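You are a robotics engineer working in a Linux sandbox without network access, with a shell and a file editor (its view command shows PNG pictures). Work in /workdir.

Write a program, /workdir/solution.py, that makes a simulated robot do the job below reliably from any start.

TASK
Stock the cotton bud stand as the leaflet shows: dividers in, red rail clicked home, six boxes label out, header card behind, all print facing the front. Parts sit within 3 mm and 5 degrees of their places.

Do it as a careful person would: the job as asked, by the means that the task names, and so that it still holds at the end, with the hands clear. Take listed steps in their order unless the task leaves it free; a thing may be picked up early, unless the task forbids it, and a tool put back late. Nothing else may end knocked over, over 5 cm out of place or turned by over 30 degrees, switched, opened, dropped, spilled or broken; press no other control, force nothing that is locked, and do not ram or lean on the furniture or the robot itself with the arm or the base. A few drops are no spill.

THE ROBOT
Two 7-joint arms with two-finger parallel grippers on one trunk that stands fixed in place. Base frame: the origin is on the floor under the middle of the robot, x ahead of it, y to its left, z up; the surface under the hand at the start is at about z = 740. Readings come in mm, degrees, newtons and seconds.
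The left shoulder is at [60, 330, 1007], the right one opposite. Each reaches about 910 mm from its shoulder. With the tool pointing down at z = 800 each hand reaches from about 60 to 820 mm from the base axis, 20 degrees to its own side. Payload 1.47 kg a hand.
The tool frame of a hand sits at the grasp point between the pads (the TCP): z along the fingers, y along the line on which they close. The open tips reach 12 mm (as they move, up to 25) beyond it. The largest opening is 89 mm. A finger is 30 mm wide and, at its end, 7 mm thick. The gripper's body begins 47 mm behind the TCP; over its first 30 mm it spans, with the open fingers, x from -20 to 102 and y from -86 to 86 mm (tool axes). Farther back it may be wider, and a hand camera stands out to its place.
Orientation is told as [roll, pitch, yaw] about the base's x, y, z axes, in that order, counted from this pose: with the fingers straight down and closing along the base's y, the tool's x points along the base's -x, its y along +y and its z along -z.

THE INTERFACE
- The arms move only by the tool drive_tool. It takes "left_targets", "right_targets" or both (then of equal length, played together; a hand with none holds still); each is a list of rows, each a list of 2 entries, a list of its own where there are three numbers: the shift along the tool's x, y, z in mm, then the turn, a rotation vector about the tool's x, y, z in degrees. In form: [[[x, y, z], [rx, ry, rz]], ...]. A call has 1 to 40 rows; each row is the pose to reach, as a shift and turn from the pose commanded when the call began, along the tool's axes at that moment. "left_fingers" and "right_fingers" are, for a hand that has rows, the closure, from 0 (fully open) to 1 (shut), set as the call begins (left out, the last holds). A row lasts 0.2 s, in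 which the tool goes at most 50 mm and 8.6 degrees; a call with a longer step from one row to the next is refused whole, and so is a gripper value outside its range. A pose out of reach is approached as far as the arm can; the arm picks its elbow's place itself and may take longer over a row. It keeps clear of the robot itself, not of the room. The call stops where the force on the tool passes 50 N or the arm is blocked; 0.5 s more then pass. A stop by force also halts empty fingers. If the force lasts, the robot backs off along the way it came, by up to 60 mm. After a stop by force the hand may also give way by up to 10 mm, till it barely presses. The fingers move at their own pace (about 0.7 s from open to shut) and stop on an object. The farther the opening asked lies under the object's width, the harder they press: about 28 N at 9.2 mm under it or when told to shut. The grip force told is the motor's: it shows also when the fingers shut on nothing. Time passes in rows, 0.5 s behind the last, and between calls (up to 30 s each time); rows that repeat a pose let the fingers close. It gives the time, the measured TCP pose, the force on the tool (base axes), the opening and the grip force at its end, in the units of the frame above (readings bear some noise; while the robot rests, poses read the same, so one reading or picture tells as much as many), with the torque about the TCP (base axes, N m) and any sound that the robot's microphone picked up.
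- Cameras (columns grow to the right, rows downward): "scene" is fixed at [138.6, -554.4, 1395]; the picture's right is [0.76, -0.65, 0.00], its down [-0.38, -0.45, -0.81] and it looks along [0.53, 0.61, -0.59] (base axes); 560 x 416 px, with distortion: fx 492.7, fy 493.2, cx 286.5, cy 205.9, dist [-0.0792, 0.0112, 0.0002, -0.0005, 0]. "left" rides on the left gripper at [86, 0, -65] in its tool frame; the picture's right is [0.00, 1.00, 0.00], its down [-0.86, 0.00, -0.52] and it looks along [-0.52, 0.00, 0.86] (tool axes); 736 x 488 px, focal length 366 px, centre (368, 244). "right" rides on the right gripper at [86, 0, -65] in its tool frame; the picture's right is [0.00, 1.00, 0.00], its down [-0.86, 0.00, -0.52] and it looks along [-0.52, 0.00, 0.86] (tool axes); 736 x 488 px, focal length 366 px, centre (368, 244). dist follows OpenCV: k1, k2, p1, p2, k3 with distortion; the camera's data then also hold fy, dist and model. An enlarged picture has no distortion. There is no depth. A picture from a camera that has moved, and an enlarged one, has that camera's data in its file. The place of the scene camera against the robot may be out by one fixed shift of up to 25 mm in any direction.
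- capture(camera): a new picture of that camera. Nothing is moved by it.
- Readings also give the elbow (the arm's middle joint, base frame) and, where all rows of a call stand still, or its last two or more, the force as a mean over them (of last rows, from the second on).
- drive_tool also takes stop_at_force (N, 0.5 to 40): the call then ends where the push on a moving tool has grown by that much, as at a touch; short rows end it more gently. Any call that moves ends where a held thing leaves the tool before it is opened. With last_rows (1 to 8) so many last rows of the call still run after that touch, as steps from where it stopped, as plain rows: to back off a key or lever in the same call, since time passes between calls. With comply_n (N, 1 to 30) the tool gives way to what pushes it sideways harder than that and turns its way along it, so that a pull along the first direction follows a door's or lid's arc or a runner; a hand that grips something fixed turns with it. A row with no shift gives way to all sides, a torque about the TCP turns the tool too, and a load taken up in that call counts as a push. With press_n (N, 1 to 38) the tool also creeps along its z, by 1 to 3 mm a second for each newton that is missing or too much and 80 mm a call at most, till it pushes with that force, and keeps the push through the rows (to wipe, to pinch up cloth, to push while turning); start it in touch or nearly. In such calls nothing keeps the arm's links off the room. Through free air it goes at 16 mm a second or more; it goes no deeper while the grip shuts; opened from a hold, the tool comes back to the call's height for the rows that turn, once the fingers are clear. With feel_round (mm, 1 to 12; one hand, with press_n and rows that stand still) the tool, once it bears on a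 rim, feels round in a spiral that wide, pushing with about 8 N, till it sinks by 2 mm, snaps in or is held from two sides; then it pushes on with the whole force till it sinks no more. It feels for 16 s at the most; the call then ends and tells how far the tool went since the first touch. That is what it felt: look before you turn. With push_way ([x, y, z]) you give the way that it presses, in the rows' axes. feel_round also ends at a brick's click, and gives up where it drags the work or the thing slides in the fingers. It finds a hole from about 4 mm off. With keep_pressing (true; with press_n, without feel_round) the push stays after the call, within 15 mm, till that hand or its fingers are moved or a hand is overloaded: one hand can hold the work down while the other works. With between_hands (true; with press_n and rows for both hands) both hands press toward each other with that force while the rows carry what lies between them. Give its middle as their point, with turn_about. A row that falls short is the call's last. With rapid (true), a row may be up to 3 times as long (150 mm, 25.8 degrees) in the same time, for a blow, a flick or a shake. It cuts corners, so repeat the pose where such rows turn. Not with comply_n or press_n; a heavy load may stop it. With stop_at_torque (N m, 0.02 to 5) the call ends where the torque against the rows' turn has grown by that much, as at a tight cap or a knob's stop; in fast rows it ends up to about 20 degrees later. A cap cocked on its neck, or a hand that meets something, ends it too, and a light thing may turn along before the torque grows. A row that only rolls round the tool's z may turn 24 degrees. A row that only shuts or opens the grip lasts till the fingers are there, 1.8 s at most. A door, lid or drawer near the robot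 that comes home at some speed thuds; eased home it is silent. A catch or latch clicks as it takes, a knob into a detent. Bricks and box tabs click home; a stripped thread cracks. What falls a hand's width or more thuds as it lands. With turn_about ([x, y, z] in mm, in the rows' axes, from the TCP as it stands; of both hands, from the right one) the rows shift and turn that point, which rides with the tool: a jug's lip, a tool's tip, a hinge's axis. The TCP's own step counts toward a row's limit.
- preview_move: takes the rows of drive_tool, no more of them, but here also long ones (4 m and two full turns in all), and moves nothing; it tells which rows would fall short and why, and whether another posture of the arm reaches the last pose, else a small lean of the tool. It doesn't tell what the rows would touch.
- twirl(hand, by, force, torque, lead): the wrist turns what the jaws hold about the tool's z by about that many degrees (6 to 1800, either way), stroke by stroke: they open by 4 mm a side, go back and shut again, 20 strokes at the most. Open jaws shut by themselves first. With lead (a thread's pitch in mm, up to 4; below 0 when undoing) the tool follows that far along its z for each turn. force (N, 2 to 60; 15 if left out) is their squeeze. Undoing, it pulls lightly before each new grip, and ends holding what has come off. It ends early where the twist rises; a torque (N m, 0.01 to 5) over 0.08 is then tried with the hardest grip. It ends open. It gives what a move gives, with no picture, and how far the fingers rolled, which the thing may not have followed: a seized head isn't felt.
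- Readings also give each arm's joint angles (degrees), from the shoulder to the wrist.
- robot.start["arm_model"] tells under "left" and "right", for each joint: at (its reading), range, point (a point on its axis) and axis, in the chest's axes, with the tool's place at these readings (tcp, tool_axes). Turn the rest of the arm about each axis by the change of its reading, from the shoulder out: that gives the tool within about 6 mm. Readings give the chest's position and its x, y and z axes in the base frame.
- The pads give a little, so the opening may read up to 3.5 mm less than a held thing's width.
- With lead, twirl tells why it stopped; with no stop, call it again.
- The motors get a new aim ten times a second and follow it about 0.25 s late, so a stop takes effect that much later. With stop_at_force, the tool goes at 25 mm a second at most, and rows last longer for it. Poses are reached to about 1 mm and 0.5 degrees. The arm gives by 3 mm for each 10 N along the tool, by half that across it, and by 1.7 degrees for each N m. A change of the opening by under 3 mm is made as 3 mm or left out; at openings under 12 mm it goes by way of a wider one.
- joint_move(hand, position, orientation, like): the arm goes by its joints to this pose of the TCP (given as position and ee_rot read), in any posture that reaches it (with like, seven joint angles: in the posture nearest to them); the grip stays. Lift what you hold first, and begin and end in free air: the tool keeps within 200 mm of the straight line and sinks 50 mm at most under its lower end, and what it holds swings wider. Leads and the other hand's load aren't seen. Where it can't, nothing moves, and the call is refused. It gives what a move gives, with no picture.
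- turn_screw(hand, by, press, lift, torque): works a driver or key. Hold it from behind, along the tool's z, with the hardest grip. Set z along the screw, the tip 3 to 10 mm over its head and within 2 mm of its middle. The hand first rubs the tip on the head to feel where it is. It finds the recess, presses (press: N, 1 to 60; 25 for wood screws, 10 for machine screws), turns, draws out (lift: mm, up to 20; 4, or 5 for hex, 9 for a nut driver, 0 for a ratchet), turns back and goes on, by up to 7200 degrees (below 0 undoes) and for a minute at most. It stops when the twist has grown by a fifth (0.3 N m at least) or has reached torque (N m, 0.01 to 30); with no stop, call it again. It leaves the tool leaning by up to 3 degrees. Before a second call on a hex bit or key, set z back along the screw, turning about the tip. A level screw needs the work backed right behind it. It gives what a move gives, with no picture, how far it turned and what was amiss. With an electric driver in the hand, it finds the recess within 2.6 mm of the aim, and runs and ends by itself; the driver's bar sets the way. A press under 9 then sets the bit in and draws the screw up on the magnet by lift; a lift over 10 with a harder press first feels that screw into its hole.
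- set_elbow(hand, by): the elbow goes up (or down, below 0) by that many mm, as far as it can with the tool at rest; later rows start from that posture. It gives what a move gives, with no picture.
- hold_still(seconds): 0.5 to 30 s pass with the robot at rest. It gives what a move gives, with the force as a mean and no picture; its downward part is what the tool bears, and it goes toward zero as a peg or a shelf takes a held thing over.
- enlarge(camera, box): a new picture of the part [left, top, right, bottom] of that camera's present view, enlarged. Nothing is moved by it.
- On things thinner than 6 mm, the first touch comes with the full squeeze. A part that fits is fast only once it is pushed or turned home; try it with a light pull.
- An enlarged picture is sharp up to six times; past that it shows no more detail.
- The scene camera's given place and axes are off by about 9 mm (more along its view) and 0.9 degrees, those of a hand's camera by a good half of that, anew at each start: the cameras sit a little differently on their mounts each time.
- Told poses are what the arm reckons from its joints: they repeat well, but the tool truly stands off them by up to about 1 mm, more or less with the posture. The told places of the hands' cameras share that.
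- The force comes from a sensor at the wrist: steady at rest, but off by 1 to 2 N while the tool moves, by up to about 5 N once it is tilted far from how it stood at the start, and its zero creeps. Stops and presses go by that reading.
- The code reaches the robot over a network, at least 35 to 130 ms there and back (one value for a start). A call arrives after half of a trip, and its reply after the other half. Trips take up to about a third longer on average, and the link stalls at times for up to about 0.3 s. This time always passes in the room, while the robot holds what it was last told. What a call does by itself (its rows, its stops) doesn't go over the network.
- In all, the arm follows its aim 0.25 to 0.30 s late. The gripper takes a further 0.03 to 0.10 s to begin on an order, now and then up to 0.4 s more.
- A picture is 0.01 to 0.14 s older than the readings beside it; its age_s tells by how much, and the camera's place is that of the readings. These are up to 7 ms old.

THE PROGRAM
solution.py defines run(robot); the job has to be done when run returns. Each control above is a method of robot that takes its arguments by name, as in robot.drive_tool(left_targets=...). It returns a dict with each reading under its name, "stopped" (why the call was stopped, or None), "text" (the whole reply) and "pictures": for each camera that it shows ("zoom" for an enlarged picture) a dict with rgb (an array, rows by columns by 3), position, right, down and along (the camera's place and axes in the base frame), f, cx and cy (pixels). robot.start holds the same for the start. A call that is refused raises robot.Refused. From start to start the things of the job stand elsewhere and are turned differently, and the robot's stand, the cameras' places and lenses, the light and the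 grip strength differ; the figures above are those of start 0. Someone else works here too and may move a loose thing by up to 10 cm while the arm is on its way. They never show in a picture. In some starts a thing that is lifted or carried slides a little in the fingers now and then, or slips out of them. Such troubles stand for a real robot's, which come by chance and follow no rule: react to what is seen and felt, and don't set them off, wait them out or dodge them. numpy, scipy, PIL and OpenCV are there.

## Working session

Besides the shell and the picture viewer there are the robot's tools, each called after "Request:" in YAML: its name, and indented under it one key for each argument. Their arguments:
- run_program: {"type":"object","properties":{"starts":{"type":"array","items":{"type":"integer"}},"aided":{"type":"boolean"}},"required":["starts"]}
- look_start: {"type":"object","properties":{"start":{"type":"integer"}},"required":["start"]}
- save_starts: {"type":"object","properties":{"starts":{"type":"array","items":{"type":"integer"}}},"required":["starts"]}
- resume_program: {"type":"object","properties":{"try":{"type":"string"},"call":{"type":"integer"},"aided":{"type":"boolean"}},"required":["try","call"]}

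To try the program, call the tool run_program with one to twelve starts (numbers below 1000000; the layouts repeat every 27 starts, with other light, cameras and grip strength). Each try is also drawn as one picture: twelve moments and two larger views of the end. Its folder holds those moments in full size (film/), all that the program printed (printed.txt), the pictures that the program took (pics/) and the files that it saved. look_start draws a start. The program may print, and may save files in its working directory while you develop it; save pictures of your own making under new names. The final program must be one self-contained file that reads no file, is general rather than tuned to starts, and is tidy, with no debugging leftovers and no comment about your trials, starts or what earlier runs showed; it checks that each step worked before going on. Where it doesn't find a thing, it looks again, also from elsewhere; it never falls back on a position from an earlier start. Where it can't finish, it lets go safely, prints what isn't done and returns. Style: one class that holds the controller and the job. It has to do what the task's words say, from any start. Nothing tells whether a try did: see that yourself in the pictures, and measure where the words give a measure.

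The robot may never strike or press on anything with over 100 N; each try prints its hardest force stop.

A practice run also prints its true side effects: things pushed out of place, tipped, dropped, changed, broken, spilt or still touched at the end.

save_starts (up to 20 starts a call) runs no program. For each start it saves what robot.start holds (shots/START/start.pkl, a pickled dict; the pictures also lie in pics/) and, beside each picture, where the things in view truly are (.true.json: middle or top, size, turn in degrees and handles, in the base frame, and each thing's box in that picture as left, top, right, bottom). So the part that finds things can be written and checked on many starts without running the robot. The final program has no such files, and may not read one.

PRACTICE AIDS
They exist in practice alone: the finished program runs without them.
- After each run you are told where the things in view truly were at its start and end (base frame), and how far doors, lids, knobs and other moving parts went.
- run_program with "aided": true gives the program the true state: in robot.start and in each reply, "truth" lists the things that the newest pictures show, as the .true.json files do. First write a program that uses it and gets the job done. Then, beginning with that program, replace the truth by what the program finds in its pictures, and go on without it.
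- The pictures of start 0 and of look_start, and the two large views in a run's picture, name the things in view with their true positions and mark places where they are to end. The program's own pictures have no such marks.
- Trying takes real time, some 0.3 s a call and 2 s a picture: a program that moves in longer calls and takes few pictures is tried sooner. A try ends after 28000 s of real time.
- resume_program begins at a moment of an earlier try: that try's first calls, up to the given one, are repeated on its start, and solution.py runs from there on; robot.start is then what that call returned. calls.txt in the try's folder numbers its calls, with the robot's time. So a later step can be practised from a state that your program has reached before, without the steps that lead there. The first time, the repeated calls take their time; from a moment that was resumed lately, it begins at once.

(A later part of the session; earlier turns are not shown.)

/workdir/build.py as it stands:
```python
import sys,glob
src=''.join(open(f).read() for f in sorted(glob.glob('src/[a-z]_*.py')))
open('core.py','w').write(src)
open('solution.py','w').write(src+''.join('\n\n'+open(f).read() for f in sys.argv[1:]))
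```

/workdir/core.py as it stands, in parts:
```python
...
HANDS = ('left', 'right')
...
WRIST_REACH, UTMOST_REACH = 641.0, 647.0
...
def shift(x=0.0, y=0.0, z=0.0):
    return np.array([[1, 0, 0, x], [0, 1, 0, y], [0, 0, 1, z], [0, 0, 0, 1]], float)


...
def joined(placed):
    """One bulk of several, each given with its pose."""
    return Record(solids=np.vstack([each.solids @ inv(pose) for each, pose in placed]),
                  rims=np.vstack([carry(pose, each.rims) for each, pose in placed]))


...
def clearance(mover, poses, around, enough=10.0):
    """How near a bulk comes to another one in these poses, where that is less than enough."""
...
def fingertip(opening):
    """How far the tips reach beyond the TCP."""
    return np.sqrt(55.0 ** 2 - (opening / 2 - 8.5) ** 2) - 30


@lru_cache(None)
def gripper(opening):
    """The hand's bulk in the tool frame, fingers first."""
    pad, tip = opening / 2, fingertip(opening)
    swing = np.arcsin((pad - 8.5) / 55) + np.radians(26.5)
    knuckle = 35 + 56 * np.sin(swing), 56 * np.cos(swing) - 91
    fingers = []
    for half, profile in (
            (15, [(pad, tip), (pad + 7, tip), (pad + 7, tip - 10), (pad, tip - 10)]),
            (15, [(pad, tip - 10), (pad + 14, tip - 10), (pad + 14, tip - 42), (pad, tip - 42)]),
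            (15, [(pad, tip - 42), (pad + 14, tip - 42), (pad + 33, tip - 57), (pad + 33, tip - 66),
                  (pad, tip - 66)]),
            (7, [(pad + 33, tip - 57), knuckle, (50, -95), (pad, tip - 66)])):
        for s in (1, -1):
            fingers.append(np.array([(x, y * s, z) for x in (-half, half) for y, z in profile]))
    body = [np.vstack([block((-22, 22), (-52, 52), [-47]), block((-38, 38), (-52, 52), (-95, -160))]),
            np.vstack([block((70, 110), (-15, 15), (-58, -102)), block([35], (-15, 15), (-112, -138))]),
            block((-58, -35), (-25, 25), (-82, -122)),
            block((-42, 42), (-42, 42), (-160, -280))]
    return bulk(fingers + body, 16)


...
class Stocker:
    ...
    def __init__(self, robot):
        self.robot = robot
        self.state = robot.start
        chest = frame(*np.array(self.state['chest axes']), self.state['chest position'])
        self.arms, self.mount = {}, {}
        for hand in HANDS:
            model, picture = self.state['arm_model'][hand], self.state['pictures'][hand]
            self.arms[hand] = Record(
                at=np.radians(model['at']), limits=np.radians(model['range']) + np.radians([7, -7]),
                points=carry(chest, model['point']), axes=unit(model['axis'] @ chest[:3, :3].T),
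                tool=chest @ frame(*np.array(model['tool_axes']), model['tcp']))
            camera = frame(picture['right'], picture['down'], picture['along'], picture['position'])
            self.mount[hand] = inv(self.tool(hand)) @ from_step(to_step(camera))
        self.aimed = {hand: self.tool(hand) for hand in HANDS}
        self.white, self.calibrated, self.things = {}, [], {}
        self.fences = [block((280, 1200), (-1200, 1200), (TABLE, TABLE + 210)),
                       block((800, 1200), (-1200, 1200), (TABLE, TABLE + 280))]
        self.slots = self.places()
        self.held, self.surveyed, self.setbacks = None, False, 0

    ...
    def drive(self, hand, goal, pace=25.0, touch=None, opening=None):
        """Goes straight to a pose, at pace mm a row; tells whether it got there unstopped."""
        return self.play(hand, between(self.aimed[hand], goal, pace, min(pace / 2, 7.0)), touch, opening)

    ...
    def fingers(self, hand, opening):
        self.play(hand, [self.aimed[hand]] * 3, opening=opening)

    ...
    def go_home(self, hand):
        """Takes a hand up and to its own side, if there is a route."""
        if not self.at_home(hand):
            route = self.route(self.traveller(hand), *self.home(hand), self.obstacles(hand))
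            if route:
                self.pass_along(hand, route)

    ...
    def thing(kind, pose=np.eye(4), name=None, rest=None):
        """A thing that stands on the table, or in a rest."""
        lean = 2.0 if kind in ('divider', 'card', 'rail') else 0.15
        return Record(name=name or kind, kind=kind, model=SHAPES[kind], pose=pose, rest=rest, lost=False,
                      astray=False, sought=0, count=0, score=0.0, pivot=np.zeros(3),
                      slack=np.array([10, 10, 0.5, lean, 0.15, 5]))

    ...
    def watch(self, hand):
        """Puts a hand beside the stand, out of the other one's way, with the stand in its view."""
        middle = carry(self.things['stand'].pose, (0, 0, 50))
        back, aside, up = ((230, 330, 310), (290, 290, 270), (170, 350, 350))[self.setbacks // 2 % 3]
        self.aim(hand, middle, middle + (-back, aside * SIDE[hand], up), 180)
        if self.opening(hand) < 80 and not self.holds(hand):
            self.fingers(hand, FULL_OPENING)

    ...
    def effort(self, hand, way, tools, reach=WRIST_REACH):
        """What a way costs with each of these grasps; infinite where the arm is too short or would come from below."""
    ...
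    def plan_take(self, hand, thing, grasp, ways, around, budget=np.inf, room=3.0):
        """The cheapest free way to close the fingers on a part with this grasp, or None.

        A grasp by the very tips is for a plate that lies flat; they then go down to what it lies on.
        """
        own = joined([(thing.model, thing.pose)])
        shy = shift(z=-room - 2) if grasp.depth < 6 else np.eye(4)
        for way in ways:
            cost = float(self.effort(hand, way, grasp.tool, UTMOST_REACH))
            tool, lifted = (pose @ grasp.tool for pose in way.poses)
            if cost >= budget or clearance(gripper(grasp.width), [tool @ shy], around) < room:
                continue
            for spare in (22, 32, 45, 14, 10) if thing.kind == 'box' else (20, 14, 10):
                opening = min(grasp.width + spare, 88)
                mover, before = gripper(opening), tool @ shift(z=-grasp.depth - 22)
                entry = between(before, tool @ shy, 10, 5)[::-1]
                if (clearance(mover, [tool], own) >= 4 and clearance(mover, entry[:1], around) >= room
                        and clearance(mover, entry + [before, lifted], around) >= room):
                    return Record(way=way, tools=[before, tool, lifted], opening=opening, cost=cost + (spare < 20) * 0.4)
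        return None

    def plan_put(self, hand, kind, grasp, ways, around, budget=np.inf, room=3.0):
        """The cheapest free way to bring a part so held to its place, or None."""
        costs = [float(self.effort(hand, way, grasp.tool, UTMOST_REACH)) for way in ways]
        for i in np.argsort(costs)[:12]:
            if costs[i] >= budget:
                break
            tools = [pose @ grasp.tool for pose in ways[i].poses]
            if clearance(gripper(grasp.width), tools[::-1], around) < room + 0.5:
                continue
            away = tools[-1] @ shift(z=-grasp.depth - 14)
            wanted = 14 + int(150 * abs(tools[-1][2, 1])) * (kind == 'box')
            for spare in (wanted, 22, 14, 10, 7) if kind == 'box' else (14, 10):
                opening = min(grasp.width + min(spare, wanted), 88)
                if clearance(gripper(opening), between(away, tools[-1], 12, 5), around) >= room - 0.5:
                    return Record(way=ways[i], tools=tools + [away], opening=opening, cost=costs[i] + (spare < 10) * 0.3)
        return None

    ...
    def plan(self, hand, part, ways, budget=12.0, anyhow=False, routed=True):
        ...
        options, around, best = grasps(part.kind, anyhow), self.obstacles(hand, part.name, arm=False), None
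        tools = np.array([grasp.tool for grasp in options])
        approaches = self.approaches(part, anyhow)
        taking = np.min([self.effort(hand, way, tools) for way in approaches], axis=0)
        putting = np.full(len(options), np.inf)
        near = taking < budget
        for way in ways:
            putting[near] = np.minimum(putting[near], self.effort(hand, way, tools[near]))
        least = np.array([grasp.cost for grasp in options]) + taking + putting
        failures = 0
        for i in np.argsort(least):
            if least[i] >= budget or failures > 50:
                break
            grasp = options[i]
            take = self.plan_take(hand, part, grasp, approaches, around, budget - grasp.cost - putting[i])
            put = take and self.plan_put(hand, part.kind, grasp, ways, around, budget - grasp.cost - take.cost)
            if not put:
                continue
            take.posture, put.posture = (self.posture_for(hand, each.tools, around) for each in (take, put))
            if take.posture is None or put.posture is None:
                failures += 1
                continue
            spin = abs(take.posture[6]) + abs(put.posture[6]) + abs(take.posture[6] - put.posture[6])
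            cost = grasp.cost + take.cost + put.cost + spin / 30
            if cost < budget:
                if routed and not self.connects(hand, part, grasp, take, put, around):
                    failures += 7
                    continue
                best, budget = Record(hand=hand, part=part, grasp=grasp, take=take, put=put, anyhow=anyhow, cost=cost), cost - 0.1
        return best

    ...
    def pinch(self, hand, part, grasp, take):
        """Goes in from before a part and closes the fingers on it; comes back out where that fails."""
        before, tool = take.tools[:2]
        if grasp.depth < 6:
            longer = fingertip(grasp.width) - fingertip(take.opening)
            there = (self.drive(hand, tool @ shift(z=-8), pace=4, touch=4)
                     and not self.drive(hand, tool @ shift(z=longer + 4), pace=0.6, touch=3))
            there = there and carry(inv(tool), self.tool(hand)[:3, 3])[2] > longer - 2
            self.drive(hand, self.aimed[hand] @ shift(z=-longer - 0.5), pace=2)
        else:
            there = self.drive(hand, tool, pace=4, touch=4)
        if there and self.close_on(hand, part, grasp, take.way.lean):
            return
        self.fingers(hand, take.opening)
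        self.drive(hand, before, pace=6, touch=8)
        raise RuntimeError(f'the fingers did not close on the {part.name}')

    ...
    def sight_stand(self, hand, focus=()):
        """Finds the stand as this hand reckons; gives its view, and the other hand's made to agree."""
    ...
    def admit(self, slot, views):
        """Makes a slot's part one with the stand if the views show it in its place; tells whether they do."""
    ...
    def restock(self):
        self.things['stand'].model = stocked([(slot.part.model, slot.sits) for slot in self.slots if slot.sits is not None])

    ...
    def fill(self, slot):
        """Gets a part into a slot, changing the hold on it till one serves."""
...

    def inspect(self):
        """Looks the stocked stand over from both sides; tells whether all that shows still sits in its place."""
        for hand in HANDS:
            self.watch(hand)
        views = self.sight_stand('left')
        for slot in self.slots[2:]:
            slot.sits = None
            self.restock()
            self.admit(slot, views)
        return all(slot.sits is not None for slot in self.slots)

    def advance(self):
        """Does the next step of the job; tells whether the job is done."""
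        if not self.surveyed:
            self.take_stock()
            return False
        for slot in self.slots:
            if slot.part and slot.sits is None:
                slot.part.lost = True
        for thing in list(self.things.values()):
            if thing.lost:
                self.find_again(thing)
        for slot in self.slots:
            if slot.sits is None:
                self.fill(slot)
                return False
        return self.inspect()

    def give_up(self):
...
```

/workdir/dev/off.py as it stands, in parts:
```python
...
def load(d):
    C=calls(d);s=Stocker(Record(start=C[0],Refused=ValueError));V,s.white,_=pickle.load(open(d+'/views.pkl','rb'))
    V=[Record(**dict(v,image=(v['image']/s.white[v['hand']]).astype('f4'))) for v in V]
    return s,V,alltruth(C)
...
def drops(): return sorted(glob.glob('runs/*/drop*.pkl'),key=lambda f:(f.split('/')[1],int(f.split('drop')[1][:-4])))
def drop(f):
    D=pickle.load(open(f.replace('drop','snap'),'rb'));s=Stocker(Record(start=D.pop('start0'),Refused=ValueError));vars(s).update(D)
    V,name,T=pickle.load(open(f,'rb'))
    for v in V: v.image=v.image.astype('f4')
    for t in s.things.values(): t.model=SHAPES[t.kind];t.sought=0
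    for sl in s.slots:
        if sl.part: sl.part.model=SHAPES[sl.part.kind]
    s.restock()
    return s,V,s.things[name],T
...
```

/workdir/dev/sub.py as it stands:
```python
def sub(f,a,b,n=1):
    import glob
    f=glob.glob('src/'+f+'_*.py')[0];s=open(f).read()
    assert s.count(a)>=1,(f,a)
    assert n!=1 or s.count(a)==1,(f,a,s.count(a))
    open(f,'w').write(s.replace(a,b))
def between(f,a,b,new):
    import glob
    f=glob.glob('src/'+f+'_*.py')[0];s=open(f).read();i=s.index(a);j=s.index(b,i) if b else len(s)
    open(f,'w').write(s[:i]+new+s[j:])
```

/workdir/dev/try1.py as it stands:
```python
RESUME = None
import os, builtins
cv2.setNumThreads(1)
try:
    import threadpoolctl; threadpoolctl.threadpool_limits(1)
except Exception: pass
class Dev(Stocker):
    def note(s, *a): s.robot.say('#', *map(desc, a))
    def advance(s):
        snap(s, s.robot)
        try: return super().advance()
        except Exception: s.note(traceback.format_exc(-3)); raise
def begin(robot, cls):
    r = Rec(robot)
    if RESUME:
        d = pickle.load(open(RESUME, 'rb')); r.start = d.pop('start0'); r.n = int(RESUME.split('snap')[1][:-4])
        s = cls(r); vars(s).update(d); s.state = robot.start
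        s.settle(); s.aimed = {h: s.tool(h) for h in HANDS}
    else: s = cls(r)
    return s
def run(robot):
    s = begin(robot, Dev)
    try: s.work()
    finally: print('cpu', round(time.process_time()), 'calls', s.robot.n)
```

```bash
cd /workdir && cp -r src old/src_033 && cat dev/sub.py && cat > t.py <<'E'
from dev.sub import *
sub('a','''def gripper(opening):
    """The hand's bulk in the tool frame, fingers first."""''','''def gripper(opening, stub=0):
    """The hand's bulk in the tool frame, fingers first, without the last stub mm of their tips."""''')
sub('a','''            (15, [(pad, tip), (pad + 7, tip), (pad + 7, tip - 10), (pad, tip - 10)]),
            (15, [(pad, tip - 10), (pad + 14, tip - 10), (pad + 14, tip - 42), (pad, tip - 42)]),''',
'''            (15, [(pad, tip - stub), (pad + 7, tip - stub), (pad + 7, tip - 8), (pad, tip - 8)]),
            (15, [(pad, tip - 8), (pad + 14, tip - 8), (pad + 14, tip - 42), (pad, tip - 42)]),''')
between('e','''        own = joined([(thing.model, thing.pose)])
''','''    def plan_put(''','''        own, stub = joined([(thing.model, thing.pose)]), 5 * (grasp.depth < 6)
        for way in ways:
            cost = float(self.effort(hand, way, grasp.tool, UTMOST_REACH))
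            tool, lifted = (pose @ grasp.tool for pose in way.poses)
            if cost >= budget or clearance(gripper(grasp.width, stub), [tool], around) < room:
                continue
            for spare in (22, 32, 45, 14, 10) if thing.kind == 'box' else (20, 14, 10, 7):
                opening = min(grasp.width + spare, 88)
                mover, before = gripper(opening, stub), tool @ shift(z=-grasp.depth - 22)
                deepest = tool @ shift(z=(fingertip(grasp.width) - fingertip(opening)) * (stub > 0))
                entry = between(before, deepest, 10, 5)[::-1]
                if (clearance(gripper(opening), [tool], own) >= min(4, spare / 2.5)
                        and clearance(mover, entry[:1], around) >= room
                        and clearance(mover, entry + [before, lifted], around) >= room):
                    return Record(way=way, tools=[before, tool, lifted], opening=opening,
                                  cost=cost + (spare < 20) * 0.4 + (spare < 10) * 2)
        return None

''')
sub('e','''        least = np.array([grasp.cost for grasp in options]) + taking + putting
''','''        prices = np.array([grasp.cost for grasp in options])
        for missed in part.missed:
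            prices += 2 * (np.linalg.norm(tools[:, :3, 3] - missed, axis=1) < 30)
        least = prices + taking + putting
''')
sub('e','budget - grasp.cost - putting[i])','budget - prices[i] - putting[i])')
sub('e','budget - grasp.cost - take.cost)','budget - prices[i] - take.cost)')
sub('e','cost = grasp.cost + take.cost + put.cost + spin / 30','cost = prices[i] + take.cost + put.cost + spin / 30')
sub('d','astray=False, sought=0,','astray=False, sought=0, missed=(),')
sub('f','''        self.fingers(hand, take.opening)
        self.drive(hand, before, pace=6, touch=8)
''','''        part.missed += (grasp.tool[:3, 3],)
        self.fingers(hand, take.opening)
        self.drive(hand, before, pace=6, touch=8)
''')
between('h','''    def inspect(self):''','''    def advance(self):''','''    def inspect(self):
        """Looks the stocked stand over from both sides; a box or card that is not in its place counts as lost."""
        for hand in HANDS:
            self.watch(hand)
        views = self.sight_stand('left')
        for slot in self.slots[3:]:
            slot.sits = None
            self.restock()
            self.admit(slot, views)
        self.inspected = True

''')
sub('h','''                self.fill(slot)
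                return False
        return self.inspect()
''','''                self.inspected = False
                self.fill(slot)
                return False
        if not self.inspected:
            self.inspect()
            return False
        for hand in HANDS:
            self.go_home(hand)
        return True
''')
sub('b','self.held, self.surveyed, self.setbacks = None, False, 0','self.held, self.surveyed, self.inspected, self.setbacks = None, False, False, 0')
E
python t.py && python build.py && sed -i 's/t.sought=0/t.sought=0;t.missed=()/' dev/off.py && export OMP_NUM_THREADS=1 OPENBLAS_NUM_THREADS=1 && python - <<'E'
from dev.off import *
for i,f in enumerate(drops()):
    V,name,T=pickle.load(open(f,'rb'));print(i,f,name)
E
ls /tmp/pose*.pkl | wc -l
```

```text
def sub(f,a,b,n=1):
    import glob
    f=glob.glob('src/'+f+'_*.py')[0];s=open(f).read()
    assert s.count(a)>=1,(f,a)
    assert n!=1 or s.count(a)==1,(f,a,s.count(a))
    open(f,'w').write(s.replace(a,b))
def between(f,a,b,new):
    import glob
    f=glob.glob('src/'+f+'_*.py')[0];s=open(f).read();i=s.index(a);j=s.index(b,i) if b else len(s)
    open(f,'w').write(s[:i]+new+s[j:])
0 runs/031_start10/drop228.pkl box 2
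1 runs/031_start10/drop263.pkl box 1
2 runs/031_start10/drop300.pkl box 5
3 runs/031_start10/drop337.pkl box 6
4 runs/031_start10/drop376.pkl box 3
5 runs/031_start10/drop413.pkl box 4
6 runs/031_start19/drop85.pkl right divider
7 runs/031_start19/drop139.pkl left divider
8 runs/031_start19/drop175.pkl rail
9 runs/031_start19/drop211.pkl box 1
10 runs/031_start19/drop247.pkl box 2
11 runs/031_start19/drop285.pkl box 4
12 runs/031_start19/drop331.pkl box 6
13 runs/031_start19/drop373.pkl box 5
14 runs/031_start19/drop411.pkl box 3
15 runs/031_start21/drop91.pkl right divider
16 runs/031_start21/drop143.pkl left divider
17 runs/031_start21/drop183.pkl rail
18 runs/031_start21/drop221.pkl box 6
19 runs/031_start21/drop259.pkl box 2
20 runs/031_start21/drop294.pkl box 3
21 runs/031_start21/drop332.pkl box 4
22 runs/031_start7/drop213.pkl box 3
23 runs/031_start7/drop278.pkl box 1
24 runs/031_start7/drop316.pkl box 2
25 runs/031_start7/drop403.pkl box 5
26 runs/031_start7/drop442.pkl card
21
```

```bash
cd /workdir && df -h . | tail -1; du -sh runs; du -sh runs/033_start1; python build.py dev/rec.py dev/try1.py
```

```text
/dev/vda        252G  7.0G   75G   9% /
5.4G	runs
470M	runs/033_start1
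```

Request:
run_program:
  starts: [54,58,60,61,62,63,64,68,71,72,73,74]
  aided: true

```text
start 54: the program ran to its end; ended at 807 s after 585 calls; force stops 0; side effects: none; picture: runs/034_start54/film.png
truly, at the start (base frame, mm): cotton bud stand middle [636.0, 111.0, 780.0], turned -93.0 degrees; lane divider middle [631.0, 505.0, 798.0], turned -17.0 degrees; lane divider middle [619.0, -329.0, 798.0], turned -3.0 degrees; header card middle [643.0, 544.0, 841.0], turned -17.0 degrees; new bud box middle [482.0, 357.0, 778.0], turned -167.0 degrees; new bud box middle [593.0, 369.0, 778.0], turned 103.0 degrees; new bud box middle [668.0, 378.0, 778.0], turned -84.0 degrees; new bud box middle [518.0, -187.0, 778.0], turned -27.0 degrees; new bud box middle [630.0, -175.0, 778.0], turned 98.0 degrees; new bud box middle [814.0, -159.0, 778.0], turned -120.0 degrees; price rail middle [463.0, 114.0, 761.0], turned -82.0 degrees; rail rest middle [463.0, 114.0, 747.0], turned -82.0 degrees
truly, at the end (base frame, mm): cotton bud stand middle [636.0, 111.0, 780.0], turned -93.0 degrees; lane divider middle [631.0, 503.0, 798.0], turned -17.0 degrees; lane divider middle [633.0, 54.0, 799.0], turned -3.0 degrees; header card middle [349.0, 97.0, 749.0], turned 90.0 degrees; new bud box middle [482.0, 357.0, 778.0], turned -167.0 degrees; new bud box middle [593.0, 369.0, 778.0], turned 103.0 degrees; new bud box middle [668.0, 378.0, 778.0], turned -84.0 degrees; new bud box middle [518.0, -187.0, 778.0], turned -27.0 degrees; new bud box middle [630.0, -175.0, 778.0], turned 98.0 degrees; new bud box middle [814.0, -159.0, 778.0], turned -120.0 degrees; price rail middle [462.0, 114.0, 761.0], turned -82.0 degrees; almond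 tester middle [520.0, -435.0, 792.0], turned -10.0 degrees; wild fig tester middle [605.0, -425.0, 792.0], turned -78.0 degrees
Setback: the left hand did not get through.
Setback: the left hand did not get through.
Setback: the card does not go in.
Setback: the card does not go in.
Setback: the card does not go in.
Setback: the card does not go in.
Setback: the card does not go in.
Setback: the card does not go in.
Not done: divider, rail, box, box, box, box, box, box, card
cpu 79 calls 585

start 58: the program ran to its end; ended at 755 s after 424 calls; force stops 0; side effects: none; picture: runs/034_start58/film.png
truly, at the start (base frame, mm): cotton bud stand middle [679.0, 33.0, 780.0], turned -93.0 degrees; lane divider middle [745.0, 454.0, 798.0], turned 26.0 degrees; lane divider middle [595.0, -375.0, 798.0], turned 17.0 degrees; header card middle [727.0, 491.0, 841.0], turned 26.0 degrees; new bud box middle [518.0, 348.0, 778.0], turned -131.0 degrees; new bud box middle [614.0, 289.0, 778.0], turned 90.0 degrees; new bud box middle [772.0, 316.0, 778.0], turned -94.0 degrees; new bud box middle [470.0, -210.0, 778.0], turned 62.0 degrees; new bud box middle [586.0, -235.0, 778.0], turned -81.0 degrees; new bud box middle [739.0, -228.0, 778.0], turned -72.0 degrees; price rail middle [517.0, 72.0, 761.0], turned -80.0 degrees; rail rest middle [517.0, 72.0, 747.0], turned -80.0 degrees; card rest middle [736.0, 472.0, 755.0], turned 26.0 degrees
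truly, at the end (base frame, mm): cotton bud stand middle [671.0, 31.0, 780.0], turned -90.0 degrees; lane divider middle [670.0, 89.0, 799.0], turned 0.0 degrees; lane divider middle [669.0, -27.0, 799.0], turned 0.0 degrees; header card middle [742.0, 31.0, 871.0], turned -90.0 degrees; new bud box middle [696.0, 31.0, 844.0], turned -90.0 degrees; new bud box middle [696.0, 146.0, 844.0], turned -90.0 degrees; new bud box middle [625.0, -83.0, 796.0], turned -90.0 degrees; new bud box middle [625.0, 146.0, 796.0], turned -90.0 degrees; new bud box middle [696.0, -83.0, 844.0], turned -90.0 degrees; new bud box middle [626.0, 31.0, 796.0], turned -91.0 degrees; price rail middle [601.0, 31.0, 762.0], turned -90.0 degrees; almond tester middle [520.0, -485.0, 792.0], turned -10.0 degrees
The stand is stocked.
cpu 109 calls 424

start 60: the program ran to its end; ended at 796 s after 423 calls; force stops 0; side effects: none; picture: runs/034_start60/film.png
truly, at the start (base frame, mm): cotton bud stand middle [656.0, 107.0, 780.0], turned -97.0 degrees; lane divider middle [524.0, 493.0, 798.0], turned 13.0 degrees; lane divider middle [484.0, -268.0, 798.0], turned 10.0 degrees; header card middle [515.0, 533.0, 841.0], turned 13.0 degrees; new bud box middle [439.0, 358.0, 778.0], turned -96.0 degrees; new bud box middle [521.0, 367.0, 778.0], turned 97.0 degrees; new bud box middle [832.0, 335.0, 778.0], turned -93.0 degrees; new bud box middle [461.0, -156.0, 778.0], turned -162.0 degrees; new bud box middle [614.0, -173.0, 778.0], turned -93.0 degrees; new bud box middle [713.0, -177.0, 778.0], turned 129.0 degrees; price rail middle [494.0, 82.0, 761.0], turned -83.0 degrees; rail rest middle [494.0, 82.0, 747.0], turned -83.0 degrees; divider rest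 middle [484.0, -268.0, 755.0], turned 10.0 degrees; card rest middle [519.0, 513.0, 755.0], turned 13.0 degrees; almond tester middle [520.0, -435.0, 792.0], turned -10.0 degrees; wild fig tester middle [605.0, -425.0, 792.0], turned -78.0 degrees
truly, at the end (base frame, mm): cotton bud stand middle [652.0, 107.0, 780.0], turned -96.0 degrees; lane divider middle [656.0, 164.0, 799.0], turned -6.0 degrees; lane divider middle [644.0, 50.0, 798.0], turned -6.0 degrees; header card middle [723.0, 100.0, 871.0], turned -96.0 degrees; new bud box middle [677.0, 105.0, 844.0], turned -95.0 degrees; new bud box middle [688.0, 219.0, 844.0], turned -96.0 degrees; new bud box middle [598.0, -2.0, 796.0], turned -95.0 degrees; new bud box middle [665.0, -9.0, 844.0], turned -95.0 degrees; new bud box middle [609.0, 112.0, 796.0], turned -96.0 degrees; new bud box middle [618.0, 225.0, 796.0], turned -96.0 degrees; price rail middle [582.0, 114.0, 762.0], turned -96.0 degrees; almond tester middle [520.0, -435.0, 792.0], turned -10.0 degrees; divider rest middle [484.0, -268.0, 755.0], turned 10.0 degrees; wild fig tester middle [605.0, -425.0, 792.0], turned -78.0 degrees
The stand is stocked.
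cpu 161 calls 423

start 61: the program ran to its end; ended at 845 s after 457 calls; force stops 0; side effects: none; picture: runs/034_start61/film.png
truly, at the start (base frame, mm): cotton bud stand middle [655.0, 117.0, 780.0], turned -88.0 degrees; lane divider middle [552.0, 482.0, 798.0], turned -12.0 degrees; lane divider middle [544.0, -294.0, 798.0], turned -15.0 degrees; header card middle [560.0, 522.0, 841.0], turned -12.0 degrees; new bud box middle [501.0, 355.0, 778.0], turned -177.0 degrees; new bud box middle [613.0, 368.0, 778.0], turned 96.0 degrees; new bud box middle [705.0, 371.0, 778.0], turned -82.0 degrees; new bud box middle [528.0, -150.0, 778.0], turned 72.0 degrees; new bud box middle [625.0, -179.0, 778.0], turned -98.0 degrees; new bud box middle [721.0, -192.0, 778.0], turned -110.0 degrees; price rail middle [475.0, 104.0, 761.0], turned -80.0 degrees; rail rest middle [475.0, 104.0, 747.0], turned -80.0 degrees; divider rest middle [544.0, -294.0, 755.0], turned -15.0 degrees; card rest middle [556.0, 501.0, 755.0], turned -12.0 degrees; almond tester middle [520.0, -435.0, 792.0], turned -10.0 degrees; wild fig tester middle [605.0, -425.0, 792.0], turned -78.0 degrees
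truly, at the end (base frame, mm): cotton bud stand middle [655.0, 117.0, 780.0], turned -88.0 degrees; lane divider middle [651.0, 174.0, 799.0], turned 2.0 degrees; lane divider middle [655.0, 60.0, 799.0], turned 2.0 degrees; header card middle [724.0, 119.0, 871.0], turned -88.0 degrees; new bud box middle [676.0, 233.0, 844.0], turned -88.0 degrees; new bud box middle [683.0, 3.0, 844.0], turned -88.0 degrees; new bud box middle [680.0, 117.0, 844.0], turned -88.0 degrees; new bud box middle [613.0, 0.0, 796.0], turned -88.0 degrees; new bud box middle [609.0, 115.0, 796.0], turned -88.0 degrees; new bud box middle [607.0, 230.0, 796.0], turned -88.0 degrees; price rail middle [585.0, 114.0, 762.0], turned -88.0 degrees; almond tester middle [520.0, -435.0, 792.0], turned -10.0 degrees; divider rest middle [544.0, -294.0, 755.0], turned -15.0 degrees; wild fig tester middle [605.0, -425.0, 792.0], turned -78.0 degrees
Setback: the box 1 does not sit in its place.
Setback: the left hand did not get through.
The stand is stocked.
cpu 168 calls 457

start 62: the program ran to its end; ended at 743 s after 405 calls; force stops 0; side effects: none; picture: runs/034_start62/film.png
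truly, at the start (base frame, mm): cotton bud stand middle [716.0, 98.0, 780.0], turned -89.0 degrees; lane divider middle [645.0, 498.0, 798.0], turned 4.0 degrees; lane divider middle [743.0, -321.0, 798.0], turned 30.0 degrees; header card middle [643.0, 538.0, 841.0], turned 4.0 degrees; new bud box middle [541.0, 351.0, 778.0], turned 114.0 degrees; new bud box middle [643.0, 353.0, 778.0], turned 80.0 degrees; new bud box middle [751.0, 372.0, 778.0], turned -87.0 degrees; new bud box middle [520.0, -152.0, 778.0], turned 160.0 degrees; new bud box middle [667.0, -183.0, 778.0], turned -101.0 degrees; new bud box middle [852.0, -160.0, 778.0], turned -115.0 degrees; price rail middle [546.0, 94.0, 761.0], turned -98.0 degrees; rail rest middle [546.0, 94.0, 747.0], turned -98.0 degrees; card rest middle [644.0, 518.0, 755.0], turned 4.0 degrees
truly, at the end (base frame, mm): cotton bud stand middle [701.0, 94.0, 780.0], turned -83.0 degrees; lane divider middle [693.0, 151.0, 799.0], turned 6.0 degrees; lane divider middle [706.0, 37.0, 799.0], turned 7.0 degrees; header card middle [771.0, 102.0, 871.0], turned -83.0 degrees; new bud box middle [739.0, -17.0, 844.0], turned -84.0 degrees; new bud box middle [712.0, 212.0, 844.0], turned -83.0 degrees; new bud box middle [725.0, 98.0, 844.0], turned -83.0 degrees; new bud box middle [656.0, 90.0, 796.0], turned -83.0 degrees; new bud box middle [643.0, 203.0, 796.0], turned -83.0 degrees; new bud box middle [671.0, -25.0, 796.0], turned -83.0 degrees; price rail middle [631.0, 86.0, 762.0], turned -83.0 degrees; almond tester middle [570.0, -435.0, 792.0], turned -10.0 degrees
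The stand is stocked.
cpu 121 calls 405

start 63: the program ran to its end; ended at 975 s after 523 calls; force stops 0; side effects: none; picture: runs/034_start63/film.png
truly, at the start (base frame, mm): cotton bud stand middle [686.0, 44.0, 780.0], turned -88.0 degrees; lane divider middle [737.0, 434.0, 798.0], turned 3.0 degrees; lane divider middle [610.0, -355.0, 798.0], turned -12.0 degrees; header card middle [735.0, 474.0, 841.0], turned 3.0 degrees; new bud box middle [547.0, 346.0, 778.0], turned -90.0 degrees; new bud box middle [617.0, 316.0, 778.0], turned 92.0 degrees; new bud box middle [774.0, 312.0, 778.0], turned -81.0 degrees; new bud box middle [482.0, -252.0, 778.0], turned 95.0 degrees; new bud box middle [619.0, -223.0, 778.0], turned -91.0 degrees; new bud box middle [773.0, -283.0, 778.0], turned -8.0 degrees; price rail middle [476.0, 49.0, 761.0], turned -96.0 degrees; rail rest middle [476.0, 49.0, 747.0], turned -96.0 degrees; divider rest middle [610.0, -355.0, 755.0], turned -12.0 degrees; almond tester middle [520.0, -485.0, 792.0], turned -10.0 degrees; wild fig tester middle [605.0, -475.0, 792.0], turned -78.0 degrees
truly, at the end (base frame, mm): cotton bud stand middle [683.0, 43.0, 780.0], turned -87.0 degrees; lane divider middle [679.0, 100.0, 799.0], turned 3.0 degrees; lane divider middle [685.0, -14.0, 799.0], turned 3.0 degrees; header card middle [757.0, 47.0, 871.0], turned -87.0 degrees; new bud box middle [701.0, 159.0, 844.0], turned -87.0 degrees; new bud box middle [640.0, 40.0, 796.0], turned -87.0 degrees; new bud box middle [708.0, 44.0, 844.0], turned -87.0 degrees; new bud box middle [631.0, 154.0, 796.0], turned -87.0 degrees; new bud box middle [714.0, -70.0, 844.0], turned -87.0 degrees; new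 bud box middle [646.0, -74.0, 796.0], turned -87.0 degrees; price rail middle [613.0, 39.0, 762.0], turned -87.0 degrees; almond tester middle [520.0, -485.0, 792.0], turned -10.0 degrees
Setback: the box 5 slipped out of the fingers.
solution.py:655: UserWarning: Gimbal lock detected. Setting third angle to zero since it is not possible to uniquely determine all angles.
  return self.pass_along(hand, route)
Setback: the box 5 is not where it was.
The stand is stocked.
cpu 140 calls 523

start 64: the program ran to its end; ended at 955 s after 550 calls; force stops 0; side effects: none; picture: runs/034_start64/film.png
truly, at the start (base frame, mm): cotton bud stand middle [669.0, 41.0, 780.0], turned -100.0 degrees; lane divider middle [590.0, 434.0, 798.0], turned 11.0 degrees; lane divider middle [678.0, -369.0, 798.0], turned 26.0 degrees; header card middle [583.0, 474.0, 841.0], turned 11.0 degrees; new bud box middle [441.0, 340.0, 778.0], turned 24.0 degrees; new bud box middle [572.0, 310.0, 778.0], turned 64.0 degrees; new bud box middle [703.0, 302.0, 778.0], turned -93.0 degrees; new bud box middle [485.0, -210.0, 778.0], turned 70.0 degrees; new bud box middle [618.0, -235.0, 778.0], turned -108.0 degrees; new bud box middle [725.0, -226.0, 778.0], turned -95.0 degrees; price rail middle [465.0, 60.0, 761.0], turned -92.0 degrees; rail rest middle [465.0, 60.0, 747.0], turned -92.0 degrees; card rest middle [587.0, 454.0, 755.0], turned 11.0 degrees
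truly, at the end (base frame, mm): cotton bud stand middle [653.0, 40.0, 780.0], turned -94.0 degrees; lane divider middle [656.0, 98.0, 799.0], turned -4.0 degrees; lane divider middle [647.0, -17.0, 799.0], turned -4.0 degrees; header card middle [727.0, 34.0, 871.0], turned -94.0 degrees; new bud box middle [686.0, 153.0, 844.0], turned -94.0 degrees; new bud box middle [616.0, 159.0, 796.0], turned -94.0 degrees; new bud box middle [678.0, 38.0, 844.0], turned -94.0 degrees; new bud box middle [599.0, -70.0, 796.0], turned -94.0 degrees; new bud box middle [670.0, -76.0, 844.0], turned -94.0 degrees; new bud box middle [608.0, 44.0, 796.0], turned -94.0 degrees; price rail middle [583.0, 45.0, 762.0], turned -94.0 degrees; almond tester middle [520.0, -485.0, 792.0], turned -10.0 degrees
Setback: the rail is not where it was.
Setback: the rail is not where it was.
Setback: the rail is not where it was.
Setback: the box 2 is not where it was.
The stand is stocked.
cpu 128 calls 550

start 68: the program ran to its end; ended at 810 s after 452 calls; force stops 0; side effects: none; picture: runs/034_start68/film.png
truly, at the start (base frame, mm): cotton bud stand middle [704.0, 151.0, 780.0], turned -92.0 degrees; lane divider middle [703.0, 557.0, 798.0], turned 26.0 degrees; lane divider middle [717.0, -213.0, 798.0], turned 0.0 degrees; header card middle [685.0, 594.0, 841.0], turned 26.0 degrees; new bud box middle [519.0, 434.0, 778.0], turned -71.0 degrees; new bud box middle [629.0, 416.0, 778.0], turned 118.0 degrees; new bud box middle [715.0, 403.0, 778.0], turned -94.0 degrees; new bud box middle [580.0, -143.0, 778.0], turned 62.0 degrees; new bud box middle [668.0, -118.0, 778.0], turned -93.0 degrees; new bud box middle [830.0, -119.0, 778.0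], turned -47.0 degrees; price rail middle [510.0, 141.0, 761.0], turned -82.0 degrees; price card middle [340.0, 830.0, 776.0], turned 180.0 degrees; large wash carton middle [450.0, 828.0, 807.0], turned -96.0 degrees; almond tester middle [570.0, -385.0, 792.0], turned -10.0 degrees; price card rest middle [340.0, 830.0, 751.0], turned -180.0 degrees; divider rest middle [717.0, -213.0, 755.0], turned 0.0 degrees
truly, at the end (base frame, mm): cotton bud stand middle [688.0, 148.0, 780.0], turned -86.0 degrees; lane divider middle [683.0, 206.0, 799.0], turned 4.0 degrees; lane divider middle [690.0, 91.0, 799.0], turned 4.0 degrees; header card middle [758.0, 154.0, 871.0], turned -86.0 degrees; new bud box middle [713.0, 151.0, 844.0], turned -86.0 degrees; new bud box middle [721.0, 35.0, 844.0], turned -86.0 degrees; new bud box middle [705.0, 265.0, 844.0], turned -86.0 degrees; new bud box middle [643.0, 145.0, 796.0], turned -86.0 degrees; new bud box middle [637.0, 259.0, 796.0], turned -87.0 degrees; new bud box middle [653.0, 30.0, 796.0], turned -86.0 degrees; price rail middle [618.0, 143.0, 762.0], turned -86.0 degrees; almond tester middle [570.0, -385.0, 792.0], turned -10.0 degrees
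The stand is stocked.
cpu 110 calls 452

start 71: the program ran to its end; ended at 871 s after 456 calls; force stops 0; side effects: none; picture: runs/034_start71/film.png
truly, at the start (base frame, mm): cotton bud stand middle [660.0, -8.0, 780.0], turned -89.0 degrees; lane divider middle [638.0, 414.0, 798.0], turned -29.0 degrees; lane divider middle [591.0, -385.0, 798.0], turned -2.0 degrees; header card middle [657.0, 449.0, 841.0], turned -29.0 degrees; new bud box middle [519.0, 272.0, 778.0], turned -105.0 degrees; new bud box middle [635.0, 264.0, 778.0], turned 96.0 degrees; new bud box middle [742.0, 248.0, 778.0], turned -96.0 degrees; new bud box middle [512.0, -245.0, 778.0], turned 113.0 degrees; new bud box middle [625.0, -265.0, 778.0], turned -90.0 degrees; new bud box middle [751.0, -311.0, 778.0], turned 36.0 degrees; price rail middle [455.0, 19.0, 761.0], turned -67.0 degrees; rail rest middle [455.0, 19.0, 747.0], turned -67.0 degrees; almond ticket middle [480.0, -685.0, 771.0], turned -90.0 degrees; almond tester middle [520.0, -535.0, 792.0], turned -10.0 degrees; wild fig ticket middle [480.0, -760.0, 771.0], turned -90.0 degrees; ticket rest middle [480.0, -760.0, 751.0], turned -90.0 degrees
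truly, at the end (base frame, mm): cotton bud stand middle [660.0, -8.0, 780.0], turned -89.0 degrees; lane divider middle [658.0, 50.0, 799.0], turned 0.0 degrees; lane divider middle [659.0, -65.0, 799.0], turned 1.0 degrees; header card middle [734.0, -8.0, 871.0], turned -89.0 degrees; new bud box middle [615.0, -8.0, 796.0], turned -90.0 degrees; new bud box middle [614.0, 106.0, 796.0], turned -90.0 degrees; new bud box middle [684.0, 107.0, 844.0], turned -89.0 degrees; new bud box middle [687.0, -122.0, 844.0], turned -90.0 degrees; new bud box middle [685.0, -7.0, 844.0], turned -89.0 degrees; new bud box middle [617.0, -124.0, 796.0], turned -90.0 degrees; price rail middle [590.0, -9.0, 762.0], turned -90.0 degrees; almond tester middle [520.0, -535.0, 792.0], turned -10.0 degrees
Setback: the box 1 is not where it was.
Setback: the card does not sit in its place.
The stand is stocked.
cpu 135 calls 456

start 72: the program ran to its end; ended at 774 s after 437 calls; force stops 0; side effects: none; picture: runs/034_start72/film.png
truly, at the start (base frame, mm): cotton bud stand middle [672.0, 44.0, 780.0], turned -89.0 degrees; lane divider middle [687.0, 461.0, 798.0], turned 11.0 degrees; lane divider middle [716.0, -351.0, 798.0], turned -20.0 degrees; header card middle [679.0, 501.0, 841.0], turned 11.0 degrees; new bud box middle [470.0, 319.0, 778.0], turned -103.0 degrees; new bud box middle [562.0, 306.0, 778.0], turned 100.0 degrees; new bud box middle [812.0, 284.0, 778.0], turned -90.0 degrees; new bud box middle [456.0, -219.0, 778.0], turned 99.0 degrees; new bud box middle [587.0, -232.0, 778.0], turned -89.0 degrees; new bud box middle [711.0, -213.0, 778.0], turned -84.0 degrees; price rail middle [516.0, 39.0, 761.0], turned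 -99.0 degrees; rail rest middle [516.0, 39.0, 747.0], turned -99.0 degrees
truly, at the end (base frame, mm): cotton bud stand middle [672.0, 44.0, 780.0], turned -89.0 degrees; lane divider middle [669.0, 102.0, 799.0], turned 1.0 degrees; lane divider middle [669.0, -13.0, 799.0], turned 1.0 degrees; header card middle [745.0, 45.0, 871.0], turned -89.0 degrees; new bud box middle [697.0, 45.0, 844.0], turned -89.0 degrees; new bud box middle [695.0, 159.0, 844.0], turned -89.0 degrees; new bud box middle [630.0, -72.0, 796.0], turned -89.0 degrees; new bud box middle [628.0, 44.0, 796.0], turned -89.0 degrees; new bud box middle [625.0, 159.0, 796.0], turned -89.0 degrees; new bud box middle [698.0, -70.0, 844.0], turned -89.0 degrees; price rail middle [601.0, 43.0, 762.0], turned -89.0 degrees; almond tester middle [520.0, -485.0, 792.0], turned -10.0 degrees
Setback: the box 2 is not where it was.
The stand is stocked.
cpu 113 calls 437

start 73: the program ran to its end; ended at 783 s after 438 calls; force stops 0; side effects: none; picture: runs/034_start73/film.png
truly, at the start (base frame, mm): cotton bud stand middle [753.0, 84.0, 780.0], turned -88.0 degrees; lane divider middle [694.0, 503.0, 798.0], turned 13.0 degrees; lane divider middle [583.0, -308.0, 798.0], turned 7.0 degrees; header card middle [685.0, 542.0, 841.0], turned 13.0 degrees; new bud box middle [560.0, 391.0, 778.0], turned -88.0 degrees; new bud box middle [641.0, 381.0, 778.0], turned 100.0 degrees; new bud box middle [725.0, 370.0, 778.0], turned -90.0 degrees; new bud box middle [453.0, -109.0, 778.0], turned 92.0 degrees; new bud box middle [641.0, -182.0, 778.0], turned -77.0 degrees; new bud box middle [757.0, -176.0, 778.0], turned -80.0 degrees; price rail middle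 [569.0, 95.0, 761.0], turned -74.0 degrees; rail rest middle [569.0, 95.0, 747.0], turned -74.0 degrees; divider rest middle [583.0, -308.0, 755.0], turned 7.0 degrees; almond tester middle [570.0, -435.0, 792.0], turned -10.0 degrees
truly, at the end (base frame, mm): cotton bud stand middle [726.0, 77.0, 780.0], turned -78.0 degrees; lane divider middle [713.0, 133.0, 798.0], turned 12.0 degrees; lane divider middle [736.0, 21.0, 798.0], turned 12.0 degrees; header card middle [794.0, 93.0, 871.0], turned -78.0 degrees; new bud box middle [727.0, 195.0, 844.0], turned -78.0 degrees; new bud box middle [775.0, -30.0, 844.0], turned -78.0 degrees; new bud box middle [751.0, 83.0, 844.0], turned -78.0 degrees; new bud box middle [661.0, 179.0, 796.0], turned -78.0 degrees; new bud box middle [681.0, 68.0, 796.0], turned -78.0 degrees; new bud box middle [705.0, -44.0, 796.0], turned -78.0 degrees; price rail middle [657.0, 63.0, 762.0], turned -78.0 degrees; almond tester middle [570.0, -435.0, 792.0], turned -10.0 degrees; divider rest middle [583.0, -308.0, 755.0], turned 7.0 degrees
The stand is stocked.
cpu 96 calls 438

start 74: the program ran to its end; ended at 383 s after 229 calls; force stops 0; side effects: none; picture: runs/034_start74/film.png
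truly, at the start (base frame, mm): cotton bud stand middle [697.0, -3.0, 780.0], turned -84.0 degrees; lane divider middle [685.0, 402.0, 798.0], turned 15.0 degrees; lane divider middle [603.0, -400.0, 798.0], turned 4.0 degrees; header card middle [675.0, 441.0, 841.0], turned 15.0 degrees; new bud box middle [477.0, 271.0, 778.0], turned -99.0 degrees; new bud box middle [616.0, 278.0, 778.0], turned 108.0 degrees; new bud box middle [756.0, 275.0, 778.0], turned -109.0 degrees; new bud box middle [522.0, -250.0, 778.0], turned 80.0 degrees; new bud box middle [615.0, -285.0, 778.0], turned -97.0 degrees; new bud box middle [706.0, -289.0, 778.0], turned -69.0 degrees; price rail middle [457.0, 19.0, 761.0], turned -90.0 degrees; rail rest middle [457.0, 19.0, 747.0], turned -90.0 degrees; almond ticket middle [480.0, -685.0, 771.0], turned -90.0 degrees; almond tester middle [520.0, -535.0, 792.0], turned -10.0 degrees; wild fig ticket middle [480.0, -760.0, 771.0], turned -90.0 degrees; ticket rest middle [480.0, -760.0, 751.0], turned -90.0 degrees
truly, at the end (base frame, mm): cotton bud stand middle [697.0, -3.0, 780.0], turned -84.0 degrees; lane divider middle [689.0, 401.0, 798.0], turned 15.0 degrees; lane divider middle [702.0, -60.0, 799.0], turned 6.0 degrees; header card middle [369.0, 3.0, 762.0], turned 94.0 degrees; new bud box middle [477.0, 271.0, 778.0], turned -99.0 degrees; new bud box middle [616.0, 278.0, 778.0], turned 108.0 degrees; new bud box middle [756.0, 275.0, 778.0], turned -109.0 degrees; new bud box middle [522.0, -250.0, 778.0], turned 80.0 degrees; new bud box middle [615.0, -285.0, 778.0], turned -97.0 degrees; new bud box middle [706.0, -289.0, 778.0], turned -69.0 degrees; price rail middle [457.0, 19.0, 761.0], turned -90.0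 degrees; almond tester middle [520.0, -535.0, 792.0], turned -10.0 degrees
Setback: the left hand did not get through.
Setback: the left hand did not get through.
Setback: the fingers did not close on the card.
Setback: the card does not go in.
Setback: the card cannot be brought to its place as it is held.
Setback: the right hand did not get through.
Setback: the left hand did not get through.
Setback: the left hand did not get through.
Not done: divider, rail, box, box, box, box, box, box, card
cpu 60 calls 229
```

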